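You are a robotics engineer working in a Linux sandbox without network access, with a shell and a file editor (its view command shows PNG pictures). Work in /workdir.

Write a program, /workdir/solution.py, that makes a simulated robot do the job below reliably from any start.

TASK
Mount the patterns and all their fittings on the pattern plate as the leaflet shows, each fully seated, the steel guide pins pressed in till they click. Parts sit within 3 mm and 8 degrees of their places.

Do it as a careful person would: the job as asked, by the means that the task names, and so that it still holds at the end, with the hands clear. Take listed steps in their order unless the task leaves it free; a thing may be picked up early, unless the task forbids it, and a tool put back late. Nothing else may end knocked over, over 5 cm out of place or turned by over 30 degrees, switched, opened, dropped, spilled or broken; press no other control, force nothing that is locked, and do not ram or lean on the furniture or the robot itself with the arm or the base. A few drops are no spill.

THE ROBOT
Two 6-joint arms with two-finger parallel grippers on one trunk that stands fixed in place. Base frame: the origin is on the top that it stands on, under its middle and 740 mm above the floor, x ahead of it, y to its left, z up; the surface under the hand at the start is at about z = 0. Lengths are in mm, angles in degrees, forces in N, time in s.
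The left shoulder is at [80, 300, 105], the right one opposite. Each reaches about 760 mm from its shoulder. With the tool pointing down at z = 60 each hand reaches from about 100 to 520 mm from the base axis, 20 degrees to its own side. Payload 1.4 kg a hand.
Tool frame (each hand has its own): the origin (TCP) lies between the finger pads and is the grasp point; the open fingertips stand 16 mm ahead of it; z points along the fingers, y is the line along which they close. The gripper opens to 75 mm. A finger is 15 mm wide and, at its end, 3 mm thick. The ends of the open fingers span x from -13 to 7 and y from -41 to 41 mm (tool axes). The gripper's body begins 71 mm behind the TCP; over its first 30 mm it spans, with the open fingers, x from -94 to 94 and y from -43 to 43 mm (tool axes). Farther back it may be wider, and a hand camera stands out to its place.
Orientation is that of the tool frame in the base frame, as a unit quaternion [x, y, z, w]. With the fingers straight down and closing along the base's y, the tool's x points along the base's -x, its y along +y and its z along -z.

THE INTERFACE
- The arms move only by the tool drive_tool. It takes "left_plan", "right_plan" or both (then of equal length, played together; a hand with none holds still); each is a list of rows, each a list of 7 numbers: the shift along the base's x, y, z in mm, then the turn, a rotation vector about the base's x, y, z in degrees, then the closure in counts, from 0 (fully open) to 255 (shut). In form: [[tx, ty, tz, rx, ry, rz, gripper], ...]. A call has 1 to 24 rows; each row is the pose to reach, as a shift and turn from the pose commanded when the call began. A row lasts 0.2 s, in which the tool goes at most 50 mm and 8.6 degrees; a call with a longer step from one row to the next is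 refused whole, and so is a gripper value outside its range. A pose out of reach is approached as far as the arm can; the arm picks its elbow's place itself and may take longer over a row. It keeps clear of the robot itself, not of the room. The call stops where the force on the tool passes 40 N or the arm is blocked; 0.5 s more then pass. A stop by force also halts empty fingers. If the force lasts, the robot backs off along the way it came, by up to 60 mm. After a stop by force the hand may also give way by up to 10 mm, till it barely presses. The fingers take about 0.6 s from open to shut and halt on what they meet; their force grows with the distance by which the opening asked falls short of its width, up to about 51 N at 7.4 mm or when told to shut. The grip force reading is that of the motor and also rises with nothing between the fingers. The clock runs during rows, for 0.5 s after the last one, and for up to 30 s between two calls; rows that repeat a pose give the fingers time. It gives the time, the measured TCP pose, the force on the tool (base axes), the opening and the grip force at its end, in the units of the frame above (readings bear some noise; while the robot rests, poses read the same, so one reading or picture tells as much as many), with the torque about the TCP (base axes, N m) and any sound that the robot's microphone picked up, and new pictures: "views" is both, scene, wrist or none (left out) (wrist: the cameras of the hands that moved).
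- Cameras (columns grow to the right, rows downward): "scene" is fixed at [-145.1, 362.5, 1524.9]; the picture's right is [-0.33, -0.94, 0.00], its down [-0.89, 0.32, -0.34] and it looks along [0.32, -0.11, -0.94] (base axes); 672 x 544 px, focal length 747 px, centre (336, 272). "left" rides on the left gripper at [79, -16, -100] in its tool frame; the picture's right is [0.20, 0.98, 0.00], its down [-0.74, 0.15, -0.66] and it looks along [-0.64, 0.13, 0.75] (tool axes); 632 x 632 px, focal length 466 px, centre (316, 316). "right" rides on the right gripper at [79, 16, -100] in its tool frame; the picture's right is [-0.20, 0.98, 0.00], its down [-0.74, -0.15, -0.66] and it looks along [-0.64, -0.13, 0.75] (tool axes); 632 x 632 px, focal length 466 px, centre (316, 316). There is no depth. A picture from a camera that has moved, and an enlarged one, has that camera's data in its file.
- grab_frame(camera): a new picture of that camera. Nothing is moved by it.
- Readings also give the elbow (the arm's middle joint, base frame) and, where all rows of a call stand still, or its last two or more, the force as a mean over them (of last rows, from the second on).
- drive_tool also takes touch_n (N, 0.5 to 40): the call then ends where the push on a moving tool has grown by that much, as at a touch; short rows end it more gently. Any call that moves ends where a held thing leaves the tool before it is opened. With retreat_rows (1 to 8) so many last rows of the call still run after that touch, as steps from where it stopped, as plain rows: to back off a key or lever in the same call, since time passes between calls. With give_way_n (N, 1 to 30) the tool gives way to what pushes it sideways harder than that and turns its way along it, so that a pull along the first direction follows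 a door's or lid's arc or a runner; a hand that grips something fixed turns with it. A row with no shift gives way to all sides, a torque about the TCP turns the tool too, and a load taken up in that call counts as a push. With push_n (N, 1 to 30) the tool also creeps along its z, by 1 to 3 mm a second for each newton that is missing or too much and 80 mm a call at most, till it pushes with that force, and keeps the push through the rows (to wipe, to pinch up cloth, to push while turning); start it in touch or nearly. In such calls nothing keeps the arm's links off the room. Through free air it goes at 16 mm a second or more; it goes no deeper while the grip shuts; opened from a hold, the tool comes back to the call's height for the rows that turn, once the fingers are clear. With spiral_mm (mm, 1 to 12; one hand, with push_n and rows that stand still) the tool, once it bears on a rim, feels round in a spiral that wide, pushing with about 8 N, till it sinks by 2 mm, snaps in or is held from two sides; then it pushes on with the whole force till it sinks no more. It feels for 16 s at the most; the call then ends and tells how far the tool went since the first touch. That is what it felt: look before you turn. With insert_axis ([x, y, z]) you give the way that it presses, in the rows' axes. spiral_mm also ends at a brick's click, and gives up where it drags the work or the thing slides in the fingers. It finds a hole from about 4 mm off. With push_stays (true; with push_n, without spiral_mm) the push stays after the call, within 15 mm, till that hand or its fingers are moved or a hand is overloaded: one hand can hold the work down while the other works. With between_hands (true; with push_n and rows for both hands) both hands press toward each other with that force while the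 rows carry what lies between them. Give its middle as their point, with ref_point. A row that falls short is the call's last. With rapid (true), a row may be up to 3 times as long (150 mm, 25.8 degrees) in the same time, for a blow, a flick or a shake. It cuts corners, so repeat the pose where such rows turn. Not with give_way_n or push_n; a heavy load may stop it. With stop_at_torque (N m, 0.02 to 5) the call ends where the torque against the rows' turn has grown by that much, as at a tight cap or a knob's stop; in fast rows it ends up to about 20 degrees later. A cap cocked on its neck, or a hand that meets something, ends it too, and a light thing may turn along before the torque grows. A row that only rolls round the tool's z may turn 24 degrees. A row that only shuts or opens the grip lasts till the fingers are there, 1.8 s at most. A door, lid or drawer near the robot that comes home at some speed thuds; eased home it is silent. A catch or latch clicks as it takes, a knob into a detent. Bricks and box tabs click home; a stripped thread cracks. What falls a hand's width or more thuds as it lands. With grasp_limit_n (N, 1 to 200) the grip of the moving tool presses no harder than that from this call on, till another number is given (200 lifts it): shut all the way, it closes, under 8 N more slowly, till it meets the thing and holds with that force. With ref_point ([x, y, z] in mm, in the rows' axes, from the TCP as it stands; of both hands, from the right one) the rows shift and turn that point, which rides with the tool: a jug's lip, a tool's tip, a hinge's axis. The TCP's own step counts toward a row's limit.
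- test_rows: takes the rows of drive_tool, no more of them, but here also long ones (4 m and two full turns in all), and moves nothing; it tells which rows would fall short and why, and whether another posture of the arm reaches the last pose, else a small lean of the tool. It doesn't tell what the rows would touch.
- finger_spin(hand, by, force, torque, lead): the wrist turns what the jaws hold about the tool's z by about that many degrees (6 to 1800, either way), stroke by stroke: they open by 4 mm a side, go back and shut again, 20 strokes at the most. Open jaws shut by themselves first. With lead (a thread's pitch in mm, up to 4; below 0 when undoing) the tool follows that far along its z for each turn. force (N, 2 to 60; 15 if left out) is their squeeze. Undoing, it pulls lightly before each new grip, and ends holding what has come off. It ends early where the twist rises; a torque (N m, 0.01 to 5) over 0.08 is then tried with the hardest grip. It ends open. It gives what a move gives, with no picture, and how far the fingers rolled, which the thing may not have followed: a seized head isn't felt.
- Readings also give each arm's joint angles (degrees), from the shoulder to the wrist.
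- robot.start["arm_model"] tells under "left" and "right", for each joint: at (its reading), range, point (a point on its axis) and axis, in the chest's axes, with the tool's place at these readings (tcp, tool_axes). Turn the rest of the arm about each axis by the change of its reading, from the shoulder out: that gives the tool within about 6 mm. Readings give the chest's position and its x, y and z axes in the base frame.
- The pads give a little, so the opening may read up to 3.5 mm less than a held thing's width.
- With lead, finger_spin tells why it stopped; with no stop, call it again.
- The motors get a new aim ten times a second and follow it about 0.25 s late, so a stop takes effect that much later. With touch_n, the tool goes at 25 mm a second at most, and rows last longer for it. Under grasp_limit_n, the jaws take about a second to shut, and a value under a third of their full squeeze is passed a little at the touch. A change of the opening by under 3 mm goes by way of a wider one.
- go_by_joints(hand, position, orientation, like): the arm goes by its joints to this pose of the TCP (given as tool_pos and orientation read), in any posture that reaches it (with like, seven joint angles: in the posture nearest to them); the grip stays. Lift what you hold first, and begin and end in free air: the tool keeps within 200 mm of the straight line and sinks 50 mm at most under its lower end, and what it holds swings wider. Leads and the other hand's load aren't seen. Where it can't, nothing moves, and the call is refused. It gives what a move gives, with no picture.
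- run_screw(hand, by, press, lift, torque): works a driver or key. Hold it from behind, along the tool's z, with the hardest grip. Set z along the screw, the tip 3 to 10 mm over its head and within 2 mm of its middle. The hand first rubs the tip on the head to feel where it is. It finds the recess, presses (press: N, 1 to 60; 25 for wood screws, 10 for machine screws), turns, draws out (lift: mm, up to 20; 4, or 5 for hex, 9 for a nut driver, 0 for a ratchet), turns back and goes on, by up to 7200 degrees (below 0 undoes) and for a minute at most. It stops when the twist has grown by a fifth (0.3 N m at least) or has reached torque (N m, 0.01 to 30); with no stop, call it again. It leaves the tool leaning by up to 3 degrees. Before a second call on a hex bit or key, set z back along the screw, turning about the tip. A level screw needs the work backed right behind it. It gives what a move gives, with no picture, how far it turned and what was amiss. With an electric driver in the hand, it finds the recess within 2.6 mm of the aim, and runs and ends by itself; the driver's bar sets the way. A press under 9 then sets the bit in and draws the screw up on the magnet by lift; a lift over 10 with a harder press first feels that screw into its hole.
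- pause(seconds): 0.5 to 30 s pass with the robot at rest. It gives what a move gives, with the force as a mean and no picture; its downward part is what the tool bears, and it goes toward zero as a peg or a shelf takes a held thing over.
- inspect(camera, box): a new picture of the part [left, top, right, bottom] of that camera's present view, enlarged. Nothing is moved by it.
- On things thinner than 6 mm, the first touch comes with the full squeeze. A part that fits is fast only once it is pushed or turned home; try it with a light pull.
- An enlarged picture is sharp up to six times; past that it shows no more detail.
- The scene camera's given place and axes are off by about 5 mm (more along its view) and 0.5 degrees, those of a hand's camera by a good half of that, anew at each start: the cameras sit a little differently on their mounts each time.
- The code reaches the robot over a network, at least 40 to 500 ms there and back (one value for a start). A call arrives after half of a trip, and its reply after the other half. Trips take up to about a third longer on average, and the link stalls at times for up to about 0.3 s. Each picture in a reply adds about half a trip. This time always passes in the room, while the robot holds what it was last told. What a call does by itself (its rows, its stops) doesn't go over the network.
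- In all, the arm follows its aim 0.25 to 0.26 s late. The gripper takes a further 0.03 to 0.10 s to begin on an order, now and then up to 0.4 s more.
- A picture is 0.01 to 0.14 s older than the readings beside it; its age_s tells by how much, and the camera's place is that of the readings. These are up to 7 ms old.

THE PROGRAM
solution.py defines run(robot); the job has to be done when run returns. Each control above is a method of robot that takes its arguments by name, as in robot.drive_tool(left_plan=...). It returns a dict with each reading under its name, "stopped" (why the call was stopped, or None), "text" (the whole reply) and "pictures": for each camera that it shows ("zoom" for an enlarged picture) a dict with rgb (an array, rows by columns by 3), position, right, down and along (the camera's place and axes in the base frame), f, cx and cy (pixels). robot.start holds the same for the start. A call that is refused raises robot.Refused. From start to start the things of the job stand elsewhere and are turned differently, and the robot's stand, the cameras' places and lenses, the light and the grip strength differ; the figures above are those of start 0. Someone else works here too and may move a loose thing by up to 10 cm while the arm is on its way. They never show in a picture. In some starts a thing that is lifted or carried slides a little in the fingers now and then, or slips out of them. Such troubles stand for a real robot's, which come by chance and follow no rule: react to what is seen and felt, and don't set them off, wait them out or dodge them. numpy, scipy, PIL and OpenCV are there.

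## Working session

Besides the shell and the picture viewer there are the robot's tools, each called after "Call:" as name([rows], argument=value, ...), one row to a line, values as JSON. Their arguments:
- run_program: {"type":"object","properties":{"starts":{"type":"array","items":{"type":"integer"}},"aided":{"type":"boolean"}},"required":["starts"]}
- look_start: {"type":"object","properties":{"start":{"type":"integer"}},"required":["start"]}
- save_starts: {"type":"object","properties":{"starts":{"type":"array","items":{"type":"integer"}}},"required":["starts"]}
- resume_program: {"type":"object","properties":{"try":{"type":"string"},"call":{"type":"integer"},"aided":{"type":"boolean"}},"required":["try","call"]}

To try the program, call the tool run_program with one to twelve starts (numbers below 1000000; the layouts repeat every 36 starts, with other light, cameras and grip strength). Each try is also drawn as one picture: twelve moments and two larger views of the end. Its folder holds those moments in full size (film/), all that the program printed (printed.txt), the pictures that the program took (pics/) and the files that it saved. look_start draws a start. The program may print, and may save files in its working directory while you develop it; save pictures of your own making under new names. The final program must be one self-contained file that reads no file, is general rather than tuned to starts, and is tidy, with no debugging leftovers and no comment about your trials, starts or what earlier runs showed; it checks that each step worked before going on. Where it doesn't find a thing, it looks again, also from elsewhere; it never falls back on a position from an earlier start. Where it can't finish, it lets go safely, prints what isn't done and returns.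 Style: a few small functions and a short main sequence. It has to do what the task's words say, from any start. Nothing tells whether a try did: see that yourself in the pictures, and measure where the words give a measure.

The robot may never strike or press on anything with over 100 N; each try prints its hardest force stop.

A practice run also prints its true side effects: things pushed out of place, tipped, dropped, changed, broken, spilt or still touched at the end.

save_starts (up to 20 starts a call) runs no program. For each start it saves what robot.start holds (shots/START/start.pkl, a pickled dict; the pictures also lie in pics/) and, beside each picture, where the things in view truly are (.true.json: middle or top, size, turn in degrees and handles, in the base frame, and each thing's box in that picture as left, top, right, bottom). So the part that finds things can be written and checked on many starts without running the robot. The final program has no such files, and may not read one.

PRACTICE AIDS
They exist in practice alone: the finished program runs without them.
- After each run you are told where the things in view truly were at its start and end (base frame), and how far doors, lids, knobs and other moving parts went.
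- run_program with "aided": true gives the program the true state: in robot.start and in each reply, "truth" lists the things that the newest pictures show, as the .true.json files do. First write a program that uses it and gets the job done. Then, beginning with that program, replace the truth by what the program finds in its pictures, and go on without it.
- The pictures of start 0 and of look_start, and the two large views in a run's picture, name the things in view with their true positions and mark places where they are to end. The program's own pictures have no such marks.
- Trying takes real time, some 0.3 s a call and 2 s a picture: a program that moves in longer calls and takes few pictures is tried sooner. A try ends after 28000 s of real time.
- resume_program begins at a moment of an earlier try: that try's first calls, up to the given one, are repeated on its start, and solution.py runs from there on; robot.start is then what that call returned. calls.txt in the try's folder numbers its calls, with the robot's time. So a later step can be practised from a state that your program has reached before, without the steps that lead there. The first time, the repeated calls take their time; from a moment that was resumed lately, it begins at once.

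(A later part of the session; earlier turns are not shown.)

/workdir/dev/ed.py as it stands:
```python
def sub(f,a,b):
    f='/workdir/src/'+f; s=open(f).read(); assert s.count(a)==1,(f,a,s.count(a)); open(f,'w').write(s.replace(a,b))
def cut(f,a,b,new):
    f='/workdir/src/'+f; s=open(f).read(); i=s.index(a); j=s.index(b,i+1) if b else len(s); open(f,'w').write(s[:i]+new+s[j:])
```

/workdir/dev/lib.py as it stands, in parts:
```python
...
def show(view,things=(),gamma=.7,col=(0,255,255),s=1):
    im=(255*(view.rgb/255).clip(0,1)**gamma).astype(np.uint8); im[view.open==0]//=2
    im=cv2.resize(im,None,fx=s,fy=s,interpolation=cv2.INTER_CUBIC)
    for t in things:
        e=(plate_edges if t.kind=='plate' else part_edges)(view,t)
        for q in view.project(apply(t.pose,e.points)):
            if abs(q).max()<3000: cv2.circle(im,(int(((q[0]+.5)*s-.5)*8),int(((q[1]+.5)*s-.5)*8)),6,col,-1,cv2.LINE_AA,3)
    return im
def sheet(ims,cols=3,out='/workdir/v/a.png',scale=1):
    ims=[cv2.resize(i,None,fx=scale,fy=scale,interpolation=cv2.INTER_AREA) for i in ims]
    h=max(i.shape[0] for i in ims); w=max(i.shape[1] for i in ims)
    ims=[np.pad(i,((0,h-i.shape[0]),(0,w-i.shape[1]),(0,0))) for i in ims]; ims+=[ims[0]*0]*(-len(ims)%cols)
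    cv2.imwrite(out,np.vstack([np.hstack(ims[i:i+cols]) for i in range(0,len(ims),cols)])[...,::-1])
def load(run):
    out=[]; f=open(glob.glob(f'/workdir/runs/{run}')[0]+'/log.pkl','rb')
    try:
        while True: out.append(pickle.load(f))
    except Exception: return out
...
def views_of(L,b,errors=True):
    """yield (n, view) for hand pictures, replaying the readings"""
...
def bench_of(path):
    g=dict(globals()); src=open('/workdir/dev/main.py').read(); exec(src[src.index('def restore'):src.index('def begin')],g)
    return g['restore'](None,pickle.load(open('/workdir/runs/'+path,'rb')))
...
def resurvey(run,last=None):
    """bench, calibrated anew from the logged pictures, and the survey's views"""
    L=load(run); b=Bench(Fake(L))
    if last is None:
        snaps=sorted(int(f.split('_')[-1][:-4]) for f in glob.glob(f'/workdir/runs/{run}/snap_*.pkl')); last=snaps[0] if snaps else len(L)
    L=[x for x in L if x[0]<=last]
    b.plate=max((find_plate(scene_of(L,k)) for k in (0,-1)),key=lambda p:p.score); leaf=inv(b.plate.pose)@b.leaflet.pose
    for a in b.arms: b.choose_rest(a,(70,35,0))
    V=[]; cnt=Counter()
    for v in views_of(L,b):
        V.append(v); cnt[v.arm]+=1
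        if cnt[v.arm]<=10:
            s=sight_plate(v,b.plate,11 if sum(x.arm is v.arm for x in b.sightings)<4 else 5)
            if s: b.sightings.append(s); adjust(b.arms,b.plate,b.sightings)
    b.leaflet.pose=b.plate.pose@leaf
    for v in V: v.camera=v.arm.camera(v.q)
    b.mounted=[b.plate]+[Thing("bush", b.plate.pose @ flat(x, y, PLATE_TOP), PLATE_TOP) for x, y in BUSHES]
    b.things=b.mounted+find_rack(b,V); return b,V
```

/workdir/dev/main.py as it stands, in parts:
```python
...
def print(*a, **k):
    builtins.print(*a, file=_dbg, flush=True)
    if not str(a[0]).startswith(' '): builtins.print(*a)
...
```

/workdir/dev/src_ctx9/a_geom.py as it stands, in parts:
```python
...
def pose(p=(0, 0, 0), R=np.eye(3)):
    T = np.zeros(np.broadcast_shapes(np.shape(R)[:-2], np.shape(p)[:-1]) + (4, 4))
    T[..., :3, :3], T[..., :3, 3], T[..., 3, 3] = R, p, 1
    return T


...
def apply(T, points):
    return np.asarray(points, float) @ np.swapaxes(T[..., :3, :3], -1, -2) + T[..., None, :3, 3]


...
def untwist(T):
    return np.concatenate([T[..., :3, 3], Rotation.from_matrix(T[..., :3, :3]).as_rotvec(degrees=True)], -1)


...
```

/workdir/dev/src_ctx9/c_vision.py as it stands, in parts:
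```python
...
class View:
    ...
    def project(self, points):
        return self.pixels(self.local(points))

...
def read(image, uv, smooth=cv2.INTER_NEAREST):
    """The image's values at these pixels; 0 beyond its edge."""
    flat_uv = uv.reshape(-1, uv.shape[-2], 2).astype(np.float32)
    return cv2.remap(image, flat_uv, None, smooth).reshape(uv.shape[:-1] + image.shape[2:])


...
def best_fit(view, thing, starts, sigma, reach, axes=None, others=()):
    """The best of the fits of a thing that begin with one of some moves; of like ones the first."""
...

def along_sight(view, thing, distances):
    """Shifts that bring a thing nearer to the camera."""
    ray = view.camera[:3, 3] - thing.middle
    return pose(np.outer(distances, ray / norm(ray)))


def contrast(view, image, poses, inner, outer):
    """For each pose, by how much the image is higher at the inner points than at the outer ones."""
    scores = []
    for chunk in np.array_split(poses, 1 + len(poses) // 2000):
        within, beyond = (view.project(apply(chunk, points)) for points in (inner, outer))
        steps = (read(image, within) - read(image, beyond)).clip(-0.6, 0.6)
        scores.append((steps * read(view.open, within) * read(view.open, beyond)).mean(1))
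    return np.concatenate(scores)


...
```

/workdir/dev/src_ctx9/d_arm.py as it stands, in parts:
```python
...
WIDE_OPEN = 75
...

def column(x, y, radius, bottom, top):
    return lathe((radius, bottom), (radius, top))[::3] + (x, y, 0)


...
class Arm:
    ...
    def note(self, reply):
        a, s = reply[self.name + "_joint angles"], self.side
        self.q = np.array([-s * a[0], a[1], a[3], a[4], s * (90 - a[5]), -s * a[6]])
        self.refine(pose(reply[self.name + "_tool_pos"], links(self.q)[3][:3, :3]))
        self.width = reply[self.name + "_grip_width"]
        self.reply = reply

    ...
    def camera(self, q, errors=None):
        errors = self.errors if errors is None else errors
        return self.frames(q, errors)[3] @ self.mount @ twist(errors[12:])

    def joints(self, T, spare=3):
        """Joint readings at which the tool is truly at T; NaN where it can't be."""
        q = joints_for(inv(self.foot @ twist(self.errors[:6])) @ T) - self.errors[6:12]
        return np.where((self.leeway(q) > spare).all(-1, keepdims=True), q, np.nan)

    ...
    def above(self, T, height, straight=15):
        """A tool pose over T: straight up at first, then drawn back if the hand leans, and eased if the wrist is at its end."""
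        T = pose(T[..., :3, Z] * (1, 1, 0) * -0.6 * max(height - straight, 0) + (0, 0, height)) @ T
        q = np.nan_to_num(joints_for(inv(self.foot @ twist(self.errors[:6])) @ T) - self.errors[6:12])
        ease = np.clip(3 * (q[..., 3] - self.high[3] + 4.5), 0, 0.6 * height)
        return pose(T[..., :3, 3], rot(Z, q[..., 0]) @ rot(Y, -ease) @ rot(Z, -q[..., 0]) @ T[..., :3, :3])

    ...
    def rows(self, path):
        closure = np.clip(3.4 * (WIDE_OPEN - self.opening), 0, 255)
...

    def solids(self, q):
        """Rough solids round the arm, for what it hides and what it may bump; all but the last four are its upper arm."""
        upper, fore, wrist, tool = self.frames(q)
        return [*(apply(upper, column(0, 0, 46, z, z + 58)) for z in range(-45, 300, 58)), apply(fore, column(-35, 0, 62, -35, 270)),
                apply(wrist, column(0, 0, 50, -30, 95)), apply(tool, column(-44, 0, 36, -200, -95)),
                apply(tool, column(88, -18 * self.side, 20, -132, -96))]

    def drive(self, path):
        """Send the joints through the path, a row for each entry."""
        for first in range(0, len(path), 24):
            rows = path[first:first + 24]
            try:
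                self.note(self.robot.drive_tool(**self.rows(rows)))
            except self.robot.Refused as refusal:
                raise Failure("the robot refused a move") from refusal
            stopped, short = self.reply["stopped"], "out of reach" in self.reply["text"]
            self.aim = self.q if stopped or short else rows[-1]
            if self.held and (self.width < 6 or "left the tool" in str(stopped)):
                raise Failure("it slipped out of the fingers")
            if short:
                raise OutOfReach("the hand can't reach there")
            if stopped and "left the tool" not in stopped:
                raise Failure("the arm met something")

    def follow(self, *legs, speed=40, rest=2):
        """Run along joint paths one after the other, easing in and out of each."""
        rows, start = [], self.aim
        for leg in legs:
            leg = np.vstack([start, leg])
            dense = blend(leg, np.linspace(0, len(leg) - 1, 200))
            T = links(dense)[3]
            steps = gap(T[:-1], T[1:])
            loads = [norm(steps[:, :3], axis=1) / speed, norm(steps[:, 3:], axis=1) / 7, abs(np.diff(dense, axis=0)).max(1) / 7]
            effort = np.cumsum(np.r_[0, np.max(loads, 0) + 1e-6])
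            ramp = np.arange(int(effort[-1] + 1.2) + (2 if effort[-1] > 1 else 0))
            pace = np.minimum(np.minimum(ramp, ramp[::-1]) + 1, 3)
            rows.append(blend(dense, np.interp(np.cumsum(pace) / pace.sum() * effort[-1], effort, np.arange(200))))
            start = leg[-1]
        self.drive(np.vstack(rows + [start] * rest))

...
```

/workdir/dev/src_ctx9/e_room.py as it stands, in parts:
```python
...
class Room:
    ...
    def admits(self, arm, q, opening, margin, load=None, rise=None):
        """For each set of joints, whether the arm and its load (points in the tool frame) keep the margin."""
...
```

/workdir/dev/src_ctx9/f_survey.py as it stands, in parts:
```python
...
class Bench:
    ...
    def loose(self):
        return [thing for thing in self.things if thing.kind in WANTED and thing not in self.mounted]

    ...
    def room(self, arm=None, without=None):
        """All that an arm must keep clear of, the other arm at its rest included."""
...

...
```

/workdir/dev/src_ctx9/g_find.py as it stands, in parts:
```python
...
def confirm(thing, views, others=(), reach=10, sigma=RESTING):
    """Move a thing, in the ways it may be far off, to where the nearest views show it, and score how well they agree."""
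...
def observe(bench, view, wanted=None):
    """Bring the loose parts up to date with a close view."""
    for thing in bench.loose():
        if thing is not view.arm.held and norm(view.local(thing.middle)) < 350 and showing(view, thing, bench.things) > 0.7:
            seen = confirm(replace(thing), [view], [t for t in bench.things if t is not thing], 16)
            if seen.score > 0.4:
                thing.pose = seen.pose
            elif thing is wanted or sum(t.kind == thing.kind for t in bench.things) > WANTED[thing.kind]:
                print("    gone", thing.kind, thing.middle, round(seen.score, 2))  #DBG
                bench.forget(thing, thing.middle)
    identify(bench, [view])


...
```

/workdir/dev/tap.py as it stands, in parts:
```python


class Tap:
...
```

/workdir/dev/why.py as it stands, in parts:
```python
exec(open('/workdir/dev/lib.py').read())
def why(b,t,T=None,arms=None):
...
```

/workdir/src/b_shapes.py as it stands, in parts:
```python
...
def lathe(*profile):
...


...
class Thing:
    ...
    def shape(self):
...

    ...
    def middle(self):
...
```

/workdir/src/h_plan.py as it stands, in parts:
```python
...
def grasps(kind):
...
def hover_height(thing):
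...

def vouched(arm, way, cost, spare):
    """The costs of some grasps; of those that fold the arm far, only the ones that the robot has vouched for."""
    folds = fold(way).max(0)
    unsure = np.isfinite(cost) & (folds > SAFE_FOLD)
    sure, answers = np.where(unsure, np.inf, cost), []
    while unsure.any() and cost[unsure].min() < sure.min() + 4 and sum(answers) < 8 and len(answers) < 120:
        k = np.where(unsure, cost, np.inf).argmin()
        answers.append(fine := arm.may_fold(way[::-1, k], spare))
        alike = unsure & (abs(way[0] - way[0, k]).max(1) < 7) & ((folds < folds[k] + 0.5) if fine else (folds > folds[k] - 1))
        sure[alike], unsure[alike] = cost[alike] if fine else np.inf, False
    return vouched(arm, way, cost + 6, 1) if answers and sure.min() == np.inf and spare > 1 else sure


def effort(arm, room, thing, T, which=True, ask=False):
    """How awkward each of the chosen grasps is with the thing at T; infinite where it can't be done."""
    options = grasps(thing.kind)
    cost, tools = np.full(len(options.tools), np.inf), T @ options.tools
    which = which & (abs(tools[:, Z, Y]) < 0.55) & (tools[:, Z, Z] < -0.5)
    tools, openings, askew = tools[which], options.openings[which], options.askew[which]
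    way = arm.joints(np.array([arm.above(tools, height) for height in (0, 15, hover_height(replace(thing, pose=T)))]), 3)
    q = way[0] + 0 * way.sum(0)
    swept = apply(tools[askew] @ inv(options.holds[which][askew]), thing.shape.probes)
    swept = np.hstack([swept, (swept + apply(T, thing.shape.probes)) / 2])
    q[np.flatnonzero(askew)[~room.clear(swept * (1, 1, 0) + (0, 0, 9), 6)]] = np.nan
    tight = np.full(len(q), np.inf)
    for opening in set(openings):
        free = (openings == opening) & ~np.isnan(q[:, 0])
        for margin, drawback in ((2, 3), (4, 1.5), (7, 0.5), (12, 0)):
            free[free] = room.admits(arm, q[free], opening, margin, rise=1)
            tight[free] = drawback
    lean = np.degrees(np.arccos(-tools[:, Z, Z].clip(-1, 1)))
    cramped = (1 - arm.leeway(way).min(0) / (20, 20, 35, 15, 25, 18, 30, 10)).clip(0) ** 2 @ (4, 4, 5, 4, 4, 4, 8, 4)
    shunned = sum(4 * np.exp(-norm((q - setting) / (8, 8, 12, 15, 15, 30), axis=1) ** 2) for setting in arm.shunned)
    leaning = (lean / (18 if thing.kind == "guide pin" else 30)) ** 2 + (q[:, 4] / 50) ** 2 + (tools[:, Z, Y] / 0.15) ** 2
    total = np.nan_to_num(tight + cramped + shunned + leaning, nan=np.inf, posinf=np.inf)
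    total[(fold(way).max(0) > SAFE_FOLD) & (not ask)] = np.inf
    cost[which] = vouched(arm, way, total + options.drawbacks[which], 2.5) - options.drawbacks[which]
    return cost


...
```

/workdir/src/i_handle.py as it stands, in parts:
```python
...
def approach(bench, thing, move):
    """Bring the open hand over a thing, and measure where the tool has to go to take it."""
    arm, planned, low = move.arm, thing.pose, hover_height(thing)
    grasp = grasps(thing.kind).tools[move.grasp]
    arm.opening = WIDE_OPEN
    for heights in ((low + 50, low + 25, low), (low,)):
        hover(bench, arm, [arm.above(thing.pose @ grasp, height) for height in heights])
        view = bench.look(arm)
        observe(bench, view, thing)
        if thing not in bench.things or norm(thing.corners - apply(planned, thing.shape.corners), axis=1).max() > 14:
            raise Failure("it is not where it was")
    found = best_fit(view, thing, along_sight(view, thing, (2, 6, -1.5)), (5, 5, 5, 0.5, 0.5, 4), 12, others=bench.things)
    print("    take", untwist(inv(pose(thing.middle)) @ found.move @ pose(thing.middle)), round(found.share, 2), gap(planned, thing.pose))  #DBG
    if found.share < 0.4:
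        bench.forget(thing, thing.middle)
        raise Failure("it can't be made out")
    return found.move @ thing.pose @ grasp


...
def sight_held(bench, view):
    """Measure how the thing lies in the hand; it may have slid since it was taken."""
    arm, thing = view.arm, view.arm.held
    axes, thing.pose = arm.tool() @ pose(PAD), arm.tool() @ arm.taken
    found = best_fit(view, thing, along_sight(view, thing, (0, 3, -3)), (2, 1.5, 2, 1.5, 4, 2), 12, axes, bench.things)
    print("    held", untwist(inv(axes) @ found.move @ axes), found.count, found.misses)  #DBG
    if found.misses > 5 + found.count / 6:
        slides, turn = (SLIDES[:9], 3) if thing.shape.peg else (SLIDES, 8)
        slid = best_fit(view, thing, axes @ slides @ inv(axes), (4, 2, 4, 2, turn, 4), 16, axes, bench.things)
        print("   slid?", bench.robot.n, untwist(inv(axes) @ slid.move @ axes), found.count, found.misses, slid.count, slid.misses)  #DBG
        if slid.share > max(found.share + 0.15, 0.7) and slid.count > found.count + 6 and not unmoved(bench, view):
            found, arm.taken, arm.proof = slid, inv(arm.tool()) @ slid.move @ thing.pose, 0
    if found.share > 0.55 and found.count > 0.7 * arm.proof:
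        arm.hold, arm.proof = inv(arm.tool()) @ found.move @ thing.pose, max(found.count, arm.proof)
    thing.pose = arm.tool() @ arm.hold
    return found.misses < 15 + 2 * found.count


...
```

```bash
cd /workdir; grep -n -B1 -A2 "gone" runs/039_start*/dbg.txt | grep -v "^--" | cut -c1-190 | grep -v settle | sed 's/runs.039_//' | head -90
```

```text
start14/dbg.txt-229-  lever pattern [517. 398.  16.] up 1.0 left c0.2 w34.0 tilt 10 pad [-22.   0.  27.] final True [292.  29.] call 464 q [ 13.  41.  68.  60.  -1. -20.]
start14/dbg.txt:230:    gone lever pattern [516.3 401.2  15.5] 0.0
start14/dbg.txt-231-FAILURE 468 lever pattern it is not where it was
start14/dbg.txt-232-    new lever pattern [590.4 412.   15.5] 0.89 1.0
start15/dbg.txt-178-  bearing pattern [568. 604.  25.] up 1.0 left c12.2 w48.0 tilt 40 pad [ 0.  0. 31.] final False [184. 612.] call 366 q [37. 53. 54. 38. 21. 20.]
start15/dbg.txt:179:    gone bearing pattern [568.1 604.1  25. ] 0.17
start15/dbg.txt-180-    new bearing pattern [569.5 600.2  25. ] 0.73 1.0
start15/dbg.txt-181-FAILURE 370 bearing pattern it is not where it was
start15/dbg.txt-182-  bearing pattern [570. 600.  25.] up 1.0 left c13.4 w48.0 tilt 45 pad [ 0.  0. 31.] final False [348. 553.] call 374 q [37. 48. 65. 27. 24. 20.]
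start15/dbg.txt:183:    gone bearing pattern [569.5 600.2  25. ] 0.17
start15/dbg.txt-184-    new bearing pattern [571.6 602.3  25. ] 0.61 1.0
start15/dbg.txt-185-FAILURE 378 bearing pattern it is not where it was
start15/dbg.txt-186-  bearing pattern [572. 602.  25.] up 1.0 left c15.3 w48.0 tilt 50 pad [ 0.  0. 31.] final False [316. 592.] call 382 q [38. 45. 73. 17. 27. 18.]
start15/dbg.txt:187:    gone bearing pattern [571.6 602.3  25. ] 0.27
start15/dbg.txt-188-FAILURE 386 bearing pattern it is not where it was
start15/dbg.txt-189-A bearing pattern could not be mounted: it is not where it was.
start16/dbg.txt-465-  core print [116.  96.  16.] up 1.0 left c0.0 w22.0 tilt 0 pad [ 0.  0. 19.] final True [292. 144.] call 1149 q [-76.  -1. 127.  53.  -0.  -1.]
start16/dbg.txt:466:    gone core print [115.8  96.3  15.5] 0.4
start16/dbg.txt-467-FAILURE 1151 core print it is not where it was
start16/dbg.txt-468-    spots [(41, [115.0, 95.0, 17.0])]
start16/dbg.txt-588-  core print [152.  15.  16.] up 1.0 left c0.0 w22.0 tilt 0 pad [ 0.  0. 19.] final True [292. 144.] call 1339 q [-80.  14. 110.  55.  -0.  49.]
start16/dbg.txt:589:    gone core print [151.8  14.8  15.5] 0.4
start16/dbg.txt-590-FAILURE 1342 core print it is not where it was
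start16/dbg.txt-591-    spots [(72, [155.0, 19.0, 19.0])]
start16/dbg.txt-603-  core print [150.  11.  16.] up 1.0 left c0.4 w22.0 tilt 0 pad [ 4. -0. 19.] final True [292. 144.] call 1385 q [-81.   8. 117.  54.  -0.  97.]
start16/dbg.txt:604:    gone core print [156.4  14.6  15.5] 0.38
start16/dbg.txt-605-FAILURE 1391 core print it is not where it was
start16/dbg.txt-606-A core print could not be mounted: it is not where it was; no hand can take it; it does not go into its seat.
start20/dbg.txt-369-  core print [ 251. -121.   16.] up 1.0 left c0.5 w22.0 tilt 10 pad [ 0.  0. 20.] final True [321.  44.] call 928 q [-66.  45.  61.  64.   0.  -4.]
start20/dbg.txt:370:    gone core print [ 251.2 -121.1   15.5] 0.0
start20/dbg.txt-371-FAILURE 930 core print it is not where it was
start20/dbg.txt-372-    spots []
start20/dbg.txt-526-  guide pin [ 14. -74.  32.] up 1.0 right c6.9 w16.0 tilt -20 pad [-3. -2. 44.] final True [340. -40.] call 1632 q [126.  -8. 134.  58.  18. -88.]
start20/dbg.txt:527:    gone guide pin [ 14.4 -74.2  32. ] 0.39
start20/dbg.txt-528-    new guide pin [ 14.7 -73.2  32. ] 0.68 1.0
start20/dbg.txt-529-FAILURE 1635 guide pin it is not where it was
start20/dbg.txt-533-  guide pin [ 14. -74.  32.] up 1.0 right c8.3 w16.0 tilt -20 pad [-3. -3. 35.] final True [340. -40.] call 1669 q [ 126.  -14.  141.   52.   18. -102.]
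start20/dbg.txt:534:    gone guide pin [ 14.  -73.7  32. ] 0.38
start20/dbg.txt-535-    new guide pin [ 14.9 -72.8  32. ] 0.74 1.0
start20/dbg.txt-536-FAILURE 1675 guide pin it is not where it was
start20/dbg.txt-542-  guide pin [ 15. -74.  32.] up 1.0 left c9.7 w16.0 tilt -20 pad [ 4. -1. 44.] final True [172. 284.] call 1774 q [-82.  32.  83.  72.  20. -68.]
start20/dbg.txt:543:    gone guide pin [ 14.5 -73.8  32. ] 0.37
start20/dbg.txt-544-    new guide pin [ 13.8 -74.1  32. ] 0.77 1.0
start20/dbg.txt-545-FAILURE 1779 guide pin it is not where it was
start21/dbg.txt-267-  lever pattern [622. 150.  16.] up 1.0 left c3.4 w34.0 tilt 30 pad [-22.   0.  28.] final True [ 287. -177.] call 561 q [-18.  52.  50.  47. -13. -25.]
start21/dbg.txt:268:    gone lever pattern [622.3 149.9  15.5] 0.07
start21/dbg.txt-269-    new lever pattern [672.6 127.7  15.5] 0.8 1.0
start21/dbg.txt-270-FAILURE 563 lever pattern it is not where it was
```

```bash
cd /workdir; cat > /tmp/o1.py <<'E'
exec(open('/workdir/dev/lib.py').read())
ims=[]
def snap_before(run,n): return max(k for k in (int(f.split('_')[-1][:-4]) for f in glob.glob(f'runs/{run}/snap_*.pkl')) if k<n)
for run,cases in (('039_start15',[(370,'bearing pattern',(568.1,604.1)),(378,'bearing pattern',(569.5,600.2)),(386,'bearing pattern',(571.6,602.3))]),('039_start20',[(1635,'guide pin',(14.4,-74.2)),(1675,'guide pin',(14,-73.7)),(1779,'guide pin',(14.5,-73.8))])):
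    L=load(run)
    for n,kind,xy in cases:
        b=bench_of(f'{run}/snap_{snap_before(run,n)}.pkl')
        v=[v for v in views_of([L[0]]+[x for x in L if n-6<x[0]<=n],b)][-1]
        t=min((t for t in b.loose() if t.kind==kind),key=lambda t:norm(t.middle[:2]-xy)); t.pose[:2,3]=xy
        O=[o for o in b.things if o is not t]
        print(run,v.n,[round(confirm(replace(t),[v],O,r).score,2) for r in (16,10,7)],end=' ')
        for st in ((0,),(2,6,-1.5)):
            f=best_fit(v,t,along_sight(v,t,st),(5,5,5,.5,.5,4),12,others=b.things); print(round(f.share,2),f.count,untwist(inv(pose(t.middle))@f.move@pose(t.middle))[[0,1,2,5]],end=' ')
        print()
        im=show(v,[t]); c=v.project(t.middle[None])[0].clip(150,482).astype(int); ims.append(im[c[1]-150:c[1]+150,c[0]-150:c[0]+150])
sheet(ims,3,scale=1.4)
E
python3 /tmp/o1.py
```

```text
039_start15 370 [0.18, 0.15, 0.14] 0.17 27 [-0.75 -0.13 -1.83  0.02] 0.26 44 [-4.67 -3.08  4.08 -0.06] 
039_start15 378 [0.2, 0.17, 0.2] 0.22 34 [-1.58  0.07  0.41 -0.99] 0.35 57 [-4.18  0.48  5.62 -0.32] 
039_start15 386 [0.24, 0.28, 0.23] 0.32 31 [-2.54 -1.36 -0.69  0.87] 0.35 35 [-2.87 -1.46 -0.43 -0.08] 
039_start20 1635 [0.39, 0.4, 0.38] 0.45 38 [ 1.37 -1.68 -0.03  0.07] 0.52 44 [ 1.5  -1.71  1.13 -0.02] 
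039_start20 1675 [0.39, 0.76, 0.76] 0.95 78 [ 1.01  0.89  1.   -0.12] 0.94 77 [ 1.15  0.9   2.61 -0.08] 
039_start20 1779 [0.37, 0.76, 0.77] 0.95 81 [-0.83 -0.29  1.18  0.  ] 0.95 81 [-0.84 -0.28  1.27  0.05] 
```

View /workdir/v/a.png

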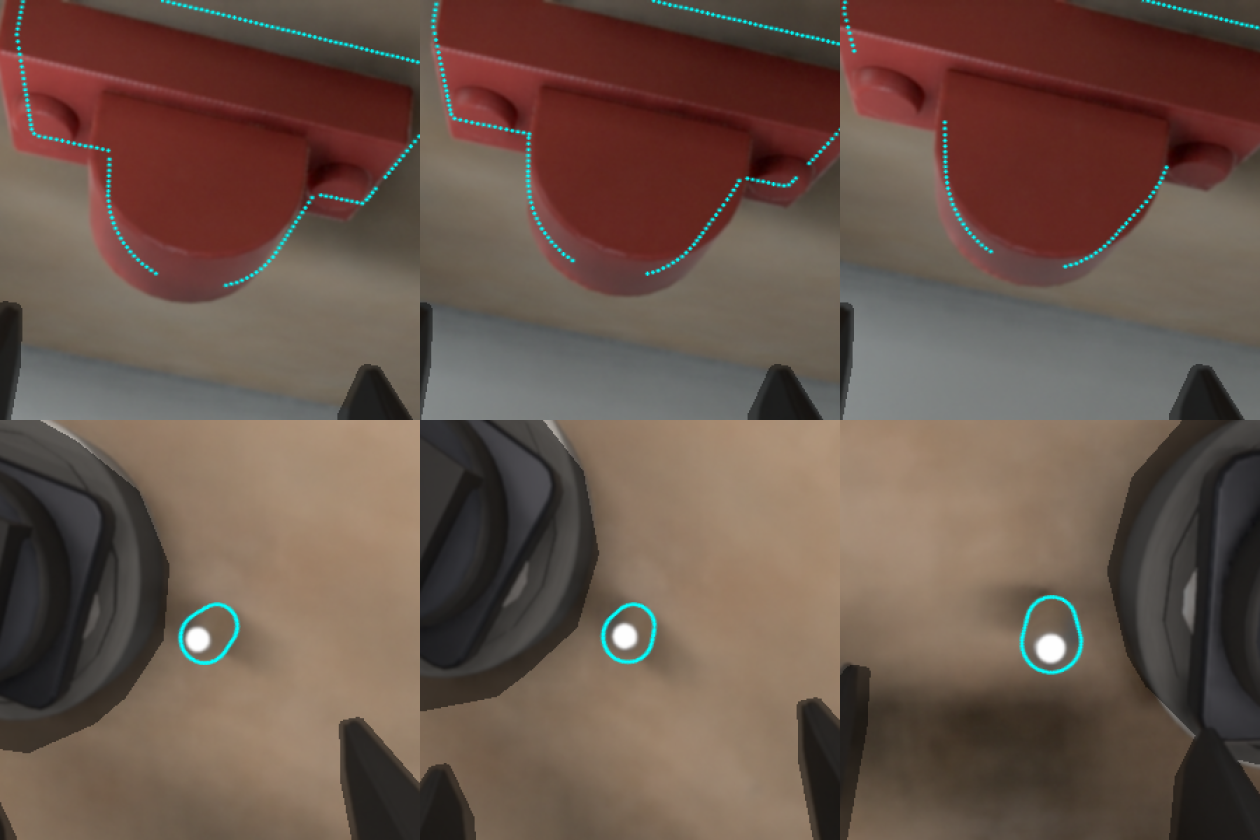

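```bash
cd /workdir; cat > /tmp/e3.py <<'E'
exec(open('/workdir/dev/ed.py').read())
cut('c_vision.py','def along_sight','def contrast','''def sight_shifts(view, thing, nearer, higher=()):
    """Shifts that bring a thing nearer to the camera, and others that raise it across the line of sight."""
    ray = view.camera[:3, 3] - thing.middle
    ray /= norm(ray)
    return pose(np.vstack([np.outer(nearer, ray), np.outer(higher, (0, 0, 1) - ray[Z] * ray)]))


''')
sub('i_handle.py','along_sight(view, thing, (2, 6, -1.5))','sight_shifts(view, thing, (2, 6, -1.5), (5, -5))')
sub('i_handle.py','along_sight(view, thing, (0, 3, -3))','sight_shifts(view, thing, (0, 3, -3))')
sub('g_find.py','''            seen = confirm(replace(thing), [view], [t for t in bench.things if t is not thing], 16)
            if seen.score > 0.4:
                thing.pose = seen.pose
''','''            others, shifts = [t for t in bench.things if t is not thing], sight_shifts(view, thing, (0, 0), (5, -5))
            tries = [confirm(replace(thing, pose=shift @ thing.pose), [view], others, reach) for shift, reach in zip(shifts, (16, 7, 12, 12))]
            best = np.argmax([seen.score for seen in tries] - np.array([0, 0, 0.1, 0.1]))
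            seen = tries[best]
            if seen.score > (0.3 if thing.shape.colour == "steel" else 0.4):
                thing.pose = inv(shifts[best]) @ seen.pose
''')
sub('i_handle.py','''    arm.opening = WIDE_OPEN
    for heights in''','''    roomy = bench.room(arm).admits(arm, arm.joints(arm.above(planned @ grasp, low)[None], 0), WIDE_OPEN, 6)
    arm.opening = WIDE_OPEN if roomy else grasps(thing.kind).openings[move.grasp]
    for heights in''')
sub('d_arm.py','''apply(fore, column(-35, 0, 62, -35, 270)),
''','''apply(fore, column(-35, 0, 62, -35, 40, 115, 190, 270)),
''')
sub('d_arm.py','''def column(x, y, radius, bottom, top):
    return lathe((radius, bottom), (radius, top))[::3] + (x, y, 0)''','''def column(x, y, radius, *heights):
    return lathe(*[(radius, z) for z in heights])[::3] + (x, y, 0)''')
sub('d_arm.py','''            if short:
                raise OutOfReach''','''            if short:
                self.back_off(path[:first + 24])
                raise OutOfReach''')
sub('d_arm.py','''    def follow(self, *legs''','''    def back_off(self, path):
        """Go back a few rows along a path on which the arm has come to a halt."""
        back = path[:abs(path - self.q).max(1).argmin()][::-1][:4]
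        if len(back):
            with suppress(self.robot.Refused):
                self.note(self.robot.drive_tool(**self.rows(back)))
                self.aim = self.q

    def follow(self, *legs''')
sub('h_plan.py','''def vouched(arm, way, cost, spare):''','''def vouched(arm, way, cost, spare=2.5):''')
sub('h_plan.py','''(abs(way[0] - way[0, k]).max(1) < 7)''','''(abs(way[0] - way[0, k]).max(1) < 4.5 + spare)''')
sub('h_plan.py','''    return vouched(arm, way, cost + 6, 1) if answers and sure.min() == np.inf and spare > 1 else sure''',
'''    return vouched(arm, way, cost + 6, spare - 1.2) if answers and sure.min() == np.inf and spare > 1 else sure''')
sub('h_plan.py','''vouched(arm, way, total + options.drawbacks[which], 2.5)''','''vouched(arm, way, total + options.drawbacks[which])''')
sub('h_plan.py','''hover_height(replace(thing, pose=T)))]), 3)
    q = way[0] + 0 * way.sum(0)''','''hover_height(replace(thing, pose=T)))]), 1.5)
    q = arm.joints(tools) + 0 * way.sum(0)''')
E
python3 /tmp/e3.py; grep -n along_sight src/*.py; cat > /tmp/o2.py <<'E'
exec(open('/workdir/dev/lib.py').read())
def snap_before(run,n): return max(k for k in (int(f.split('_')[-1][:-4]) for f in glob.glob(f'runs/{run}/snap_*.pkl')) if k<n)
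for run,cases in (('039_start15',[(370,'bearing pattern',(568.1,604.1)),(378,'bearing pattern',(569.5,600.2)),(386,'bearing pattern',(571.6,602.3))]),('039_start20',[(1635,'guide pin',(14.4,-74.2)),(1675,'guide pin',(14,-73.7)),(1779,'guide pin',(14.5,-73.8))])):
    L=load(run)
    for n,kind,xy in cases:
        b=bench_of(f'{run}/snap_{snap_before(run,n)}.pkl')
        v=[v for v in views_of([L[0]]+[x for x in L if n-6<x[0]<=n],b)][-1]
        t=min((t for t in b.loose() if t.kind==kind),key=lambda t:norm(t.middle[:2]-xy)); t.pose[:2,3]=xy
        observe(b,v,t); print(n,t in b.things,t.middle,end=' ')
        f=best_fit(v,t,sight_shifts(v,t,(2,6,-1.5),(5,-5)),(5,5,5,.5,.5,4),12,others=b.things); print(round(f.share,2),f.count,untwist(inv(pose(t.middle))@f.move@pose(t.middle))[[0,1,2,5]])
E
python3 /tmp/o2.py
```

```text
370 True [566.4  600.08  25.  ] 0.97 183 [2.1  0.31 5.77 0.13]
378 True [567.11 600.54  25.  ] 0.99 154 [ 2.01  0.35  5.8  -0.1 ]
386 True [567.8  600.47  25.  ] 0.98 117 [ 1.79  0.21  5.59 -0.06]
1635 True [ 14.4 -74.2  32. ] 0.52 44 [ 1.5  -1.71  1.13 -0.02]
1675 True [ 14.93 -72.8   32.  ] 0.94 77 [ 0.09 -0.01  1.49 -0.03]
1779 True [ 13.79 -74.1   32.  ] 0.95 81 [-0.21  0.03  1.76 -0.14]
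```

```bash
cd /workdir; python3 - <<'E'
exec(open('/workdir/dev/ed.py').read())
sub('d_arm.py','self.rows(back)))','self.rows(np.vstack([(self.q + back[0]) / 2, back]))))')
E
grep -v "^    \|^   [a-z]" runs/039_start16/dbg.txt | grep -i -A1 "gate\|DROP" | cut -c1-210 | head -40; cat dev/run_drop.py
```

```text
TESTDROP 273 flange pattern [384. 352. 111.]
FAILURE 274 flange pattern it slipped out of the fingers
--
  gate block [501. 162.   9.] up 1.0 left c4.7 w18.0 tilt 0 pad [ 0.  2. 16.] final True [326. 300.] call 440 q [-22.  54.  49.  77.  -1.  49.]
TESTDROP 454 gate block [355. 287. 103.]
FAILURE 455 gate block it slipped out of the fingers
  gate block [131.  76.   9.] up 1.0 left c7.0 w18.0 tilt 0 pad [-0. -2. 16.] final True [326. 300.] call 471 q [-82.  -1. 127.  52.  -0.  58.]
  gate block [547.  86.   9.] up 1.0 left c47.3 w18.0 tilt 30 pad [ 0.  0. 15.] final False [430. 456.] call 510 q [-30.  51.  55.  56. -25. -55.]
  gate block [430. 456.   9.] up 1.0 left c44.0 w18.0 tilt 10 pad [ 0.  0. 13.] final False [381. 455.] call 536 q [22. 31. 88. 51.  0.  6.]
  gate block [381. 455.   9.] up 1.0 left c44.2 w18.0 tilt 10 pad [ 0.  0. 13.] final False [350. 459.] call 561 q [ 24.  21. 101.  49.   5.  38.]
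  gate block [350. 459.   9.] up 1.0 left c43.9 w18.0 tilt 0 pad [ 0.  0. 12.] final False [378. 459.] call 586 q [ 30.  25.  98.  57.  -1. -19.]
  gate block [378. 459.   9.] up 1.0 left c43.7 w18.0 tilt 0 pad [ 0.  0. 12.] final False [361. 454.] call 612 q [26. 31. 89. 60. -1. -4.]
  gate block [361. 454.   9.] up 1.0 left c43.9 w18.0 tilt 0 pad [ 0.  0. 12.] final False [382. 458.] call 637 q [23. 26. 97. 57. -1. 28.]
  gate block [382. 458.   9.] up 1.0 left c43.9 w18.0 tilt 0 pad [ 0.  0. 12.] final False [354. 458.] call 662 q [21. 29. 92. 59. -1. 39.]
  gate block [354. 458.   9.] up 1.0 left c44.2 w18.0 tilt 0 pad [ 0.  0. 12.] final False [396. 464.] call 687 q [ 34.  21. 103.  55.  -1. -63.]
  gate block [396. 464.   9.] up 1.0 left c44.2 w18.0 tilt 0 pad [ 0.  0. 12.] final False [387. 463.] call 712 q [23. 34. 83. 62. -1. 14.]
  gate block [387. 463.   9.] up 1.0 left c44.0 w18.0 tilt 0 pad [ 0.  0. 12.] final False [350. 459.] call 737 q [ 32.  23. 100.  56.  -1. -92.]
  gate block [350. 459.   9.] up 1.0 left c44.4 w18.0 tilt 0 pad [ 0.  2. 12.] final False [414. 457.] call 762 q [ 34.  21. 103.  55.  -1. -56.]
  gate block [414. 457.   9.] up 1.0 left c44.4 w18.0 tilt 10 pad [ 0.  0. 13.] final False [395. 462.] call 787 q [22. 28. 92. 51.  5. 34.]
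  gate block [395. 462.   9.] up 1.0 left c44.2 w18.0 tilt 0 pad [ 0.  0. 12.] final False [328. 458.] call 813 q [22. 33. 85. 61. -1. 24.]
  gate block [328. 458.   9.] up 1.0 left c44.1 w18.0 tilt 0 pad [ 0.  0. 12.] final False [338. 459.] call 838 q [ 28.  21. 103.  55.  -1.   8.]
  gate block [338. 459.   9.] up 1.0 left c43.7 w18.0 tilt 0 pad [ 0.  0. 12.] final False [355. 455.] call 863 q [ 36.  13. 113.  53.  -1. -97.]
  gate block [355. 455.   9.] up 1.0 left c44.0 w18.0 tilt 0 pad [ 0.  0. 12.] final False [405. 456.] call 888 q [26. 26. 96. 57. -1.  9.]
A gate block could not be mounted: it stayed out of reach.
  gate block [556. -73.   9.] up 1.0 right c7.8 w18.0 tilt 40 pad [ 0.  0. 15.] final True [328. 144.] call 913 q [29. 47. 67. 42. 28. 49.]
  gate block [405. 456.   9.] up 1.0 left c2.4 w18.0 tilt 20 pad [ 0.  0. 14.] final True [373. 145.] call 951 q [ 24.  17. 108.  34.   2.   7.]
  core print [450.  -9.  16.] up 1.0 left c0.9 w22.0 tilt 20 pad [ 0.  0. 21.] final True [411. 301.] call 982 q [-39.  43.  67.  49.   2.   5.]
--
TESTDROP 1035 core print [132. 156.  80.]
FAILURE 1036 core print it slipped out of the fingers
--
DONE {'gate block': 1, 'core print': 1} cpu 292
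_drive = Arm.drive
DROP = [False]
def drive(self, path):
    import sys
    if DROP[0] and self.held and sys._getframe(2).f_code.co_name == 'travel':
        DROP[0] = False
        k = max(1, int(len(path) * DRNG.uniform(0.15, 0.85)))
        held, self.held = self.held, None
        _drive(self, path[:k]); w = self.width
        self.opening = min(w + 12, 75); _drive(self, np.array([self.aim] * 2))
        print("TESTDROP", self.robot.n, held.kind, self.tool()[:3, 3].round())
        self.opening = 0; self.held = held
        return _drive(self, path[k:] if len(path) > k + 3 else np.array([self.aim] * 4))
    return _drive(self, path)
Arm.drive = drive
def run(robot):
    global DRNG
    b, k0 = begin(robot)
    DRNG = np.random.default_rng(int(abs(b.plate.pose[0, 3] * 7 + b.plate.pose[1, 3])))
    drops = {DRNG.integers(0, 4), DRNG.integers(4, 11), DRNG.integers(11, 19)} if not RESUME else set()
    for again in range(2):
        for k, (kind, holder, goal) in enumerate(seats(b)):
            if not filled(b, kind, goal):
                if not any(a.held for a in b.arms): snapshot(b, k)
                DROP[0] = k in drops and not again
                fit_part(b, kind, holder, goal)
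        finish(b)
        snapshot(b, 19)
        inspect_work(b)
        if not b.lacking() or again or len(b.lacking()) > 0 and b.robot.n > 1300: break
    finish(b)
    import time
    print("DONE", dict(b.lacking()), "cpu", round(time.process_time()))
PATIENCE = 2
```

```bash
cd /workdir; ls; cat build.sh; wc -l src/*; cat dev/run1.py; ls runs | tail -5
```

```text
build.sh
dev
mont.py
pics
runs
shots
solution.py
src
start0
v
#!/bin/bash
# build.sh            final;   build.sh dev/run1.py [snapshot file]   dev
cd /workdir
if [ $# = 0 ]; then cat src/*.py | grep -v '#DBG' > solution.py
else cat src/*.py dev/tap.py dev/main.py $1 > solution.py
  if [ -n "$2" ]; then n=$(basename $2 .pkl | sed 's/snap_//'); echo "RESUME = ($n, '$(base64 -w0 $2)')" >> solution.py; fi
fi
python3 -c "import ast;ast.parse(open('solution.py').read())" && wc -l solution.py
   107 src/a_geom.py
   204 src/b_shapes.py
   260 src/c_vision.py
   235 src/d_arm.py
    99 src/e_room.py
   214 src/f_survey.py
   293 src/g_find.py
   164 src/h_plan.py
   269 src/i_handle.py
   162 src/j_main.py
  2007 total
def run(robot):
    b, k0 = begin(robot)
    for again in range(2):
        for k, (kind, holder, goal) in enumerate(seats(b)):
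            if not filled(b, kind, goal):
                if not any(a.held for a in b.arms): snapshot(b, k)
                if k >= LAST: return
                fit_part(b, kind, holder, goal)
                if not filled(b, kind, goal) and STOP: return finish(b)
        finish(b)
        snapshot(b, 19)
        inspect_work(b)
        lacking = WANTED - Counter(thing.kind for thing in b.mounted)
        if not lacking: break
    finish(b)
    import time
    print("DONE", dict(lacking), "cpu", round(time.process_time()))
LAST, STOP = 19, True
039_start20
039_start21
039_start23
039_start9
040_start0
```

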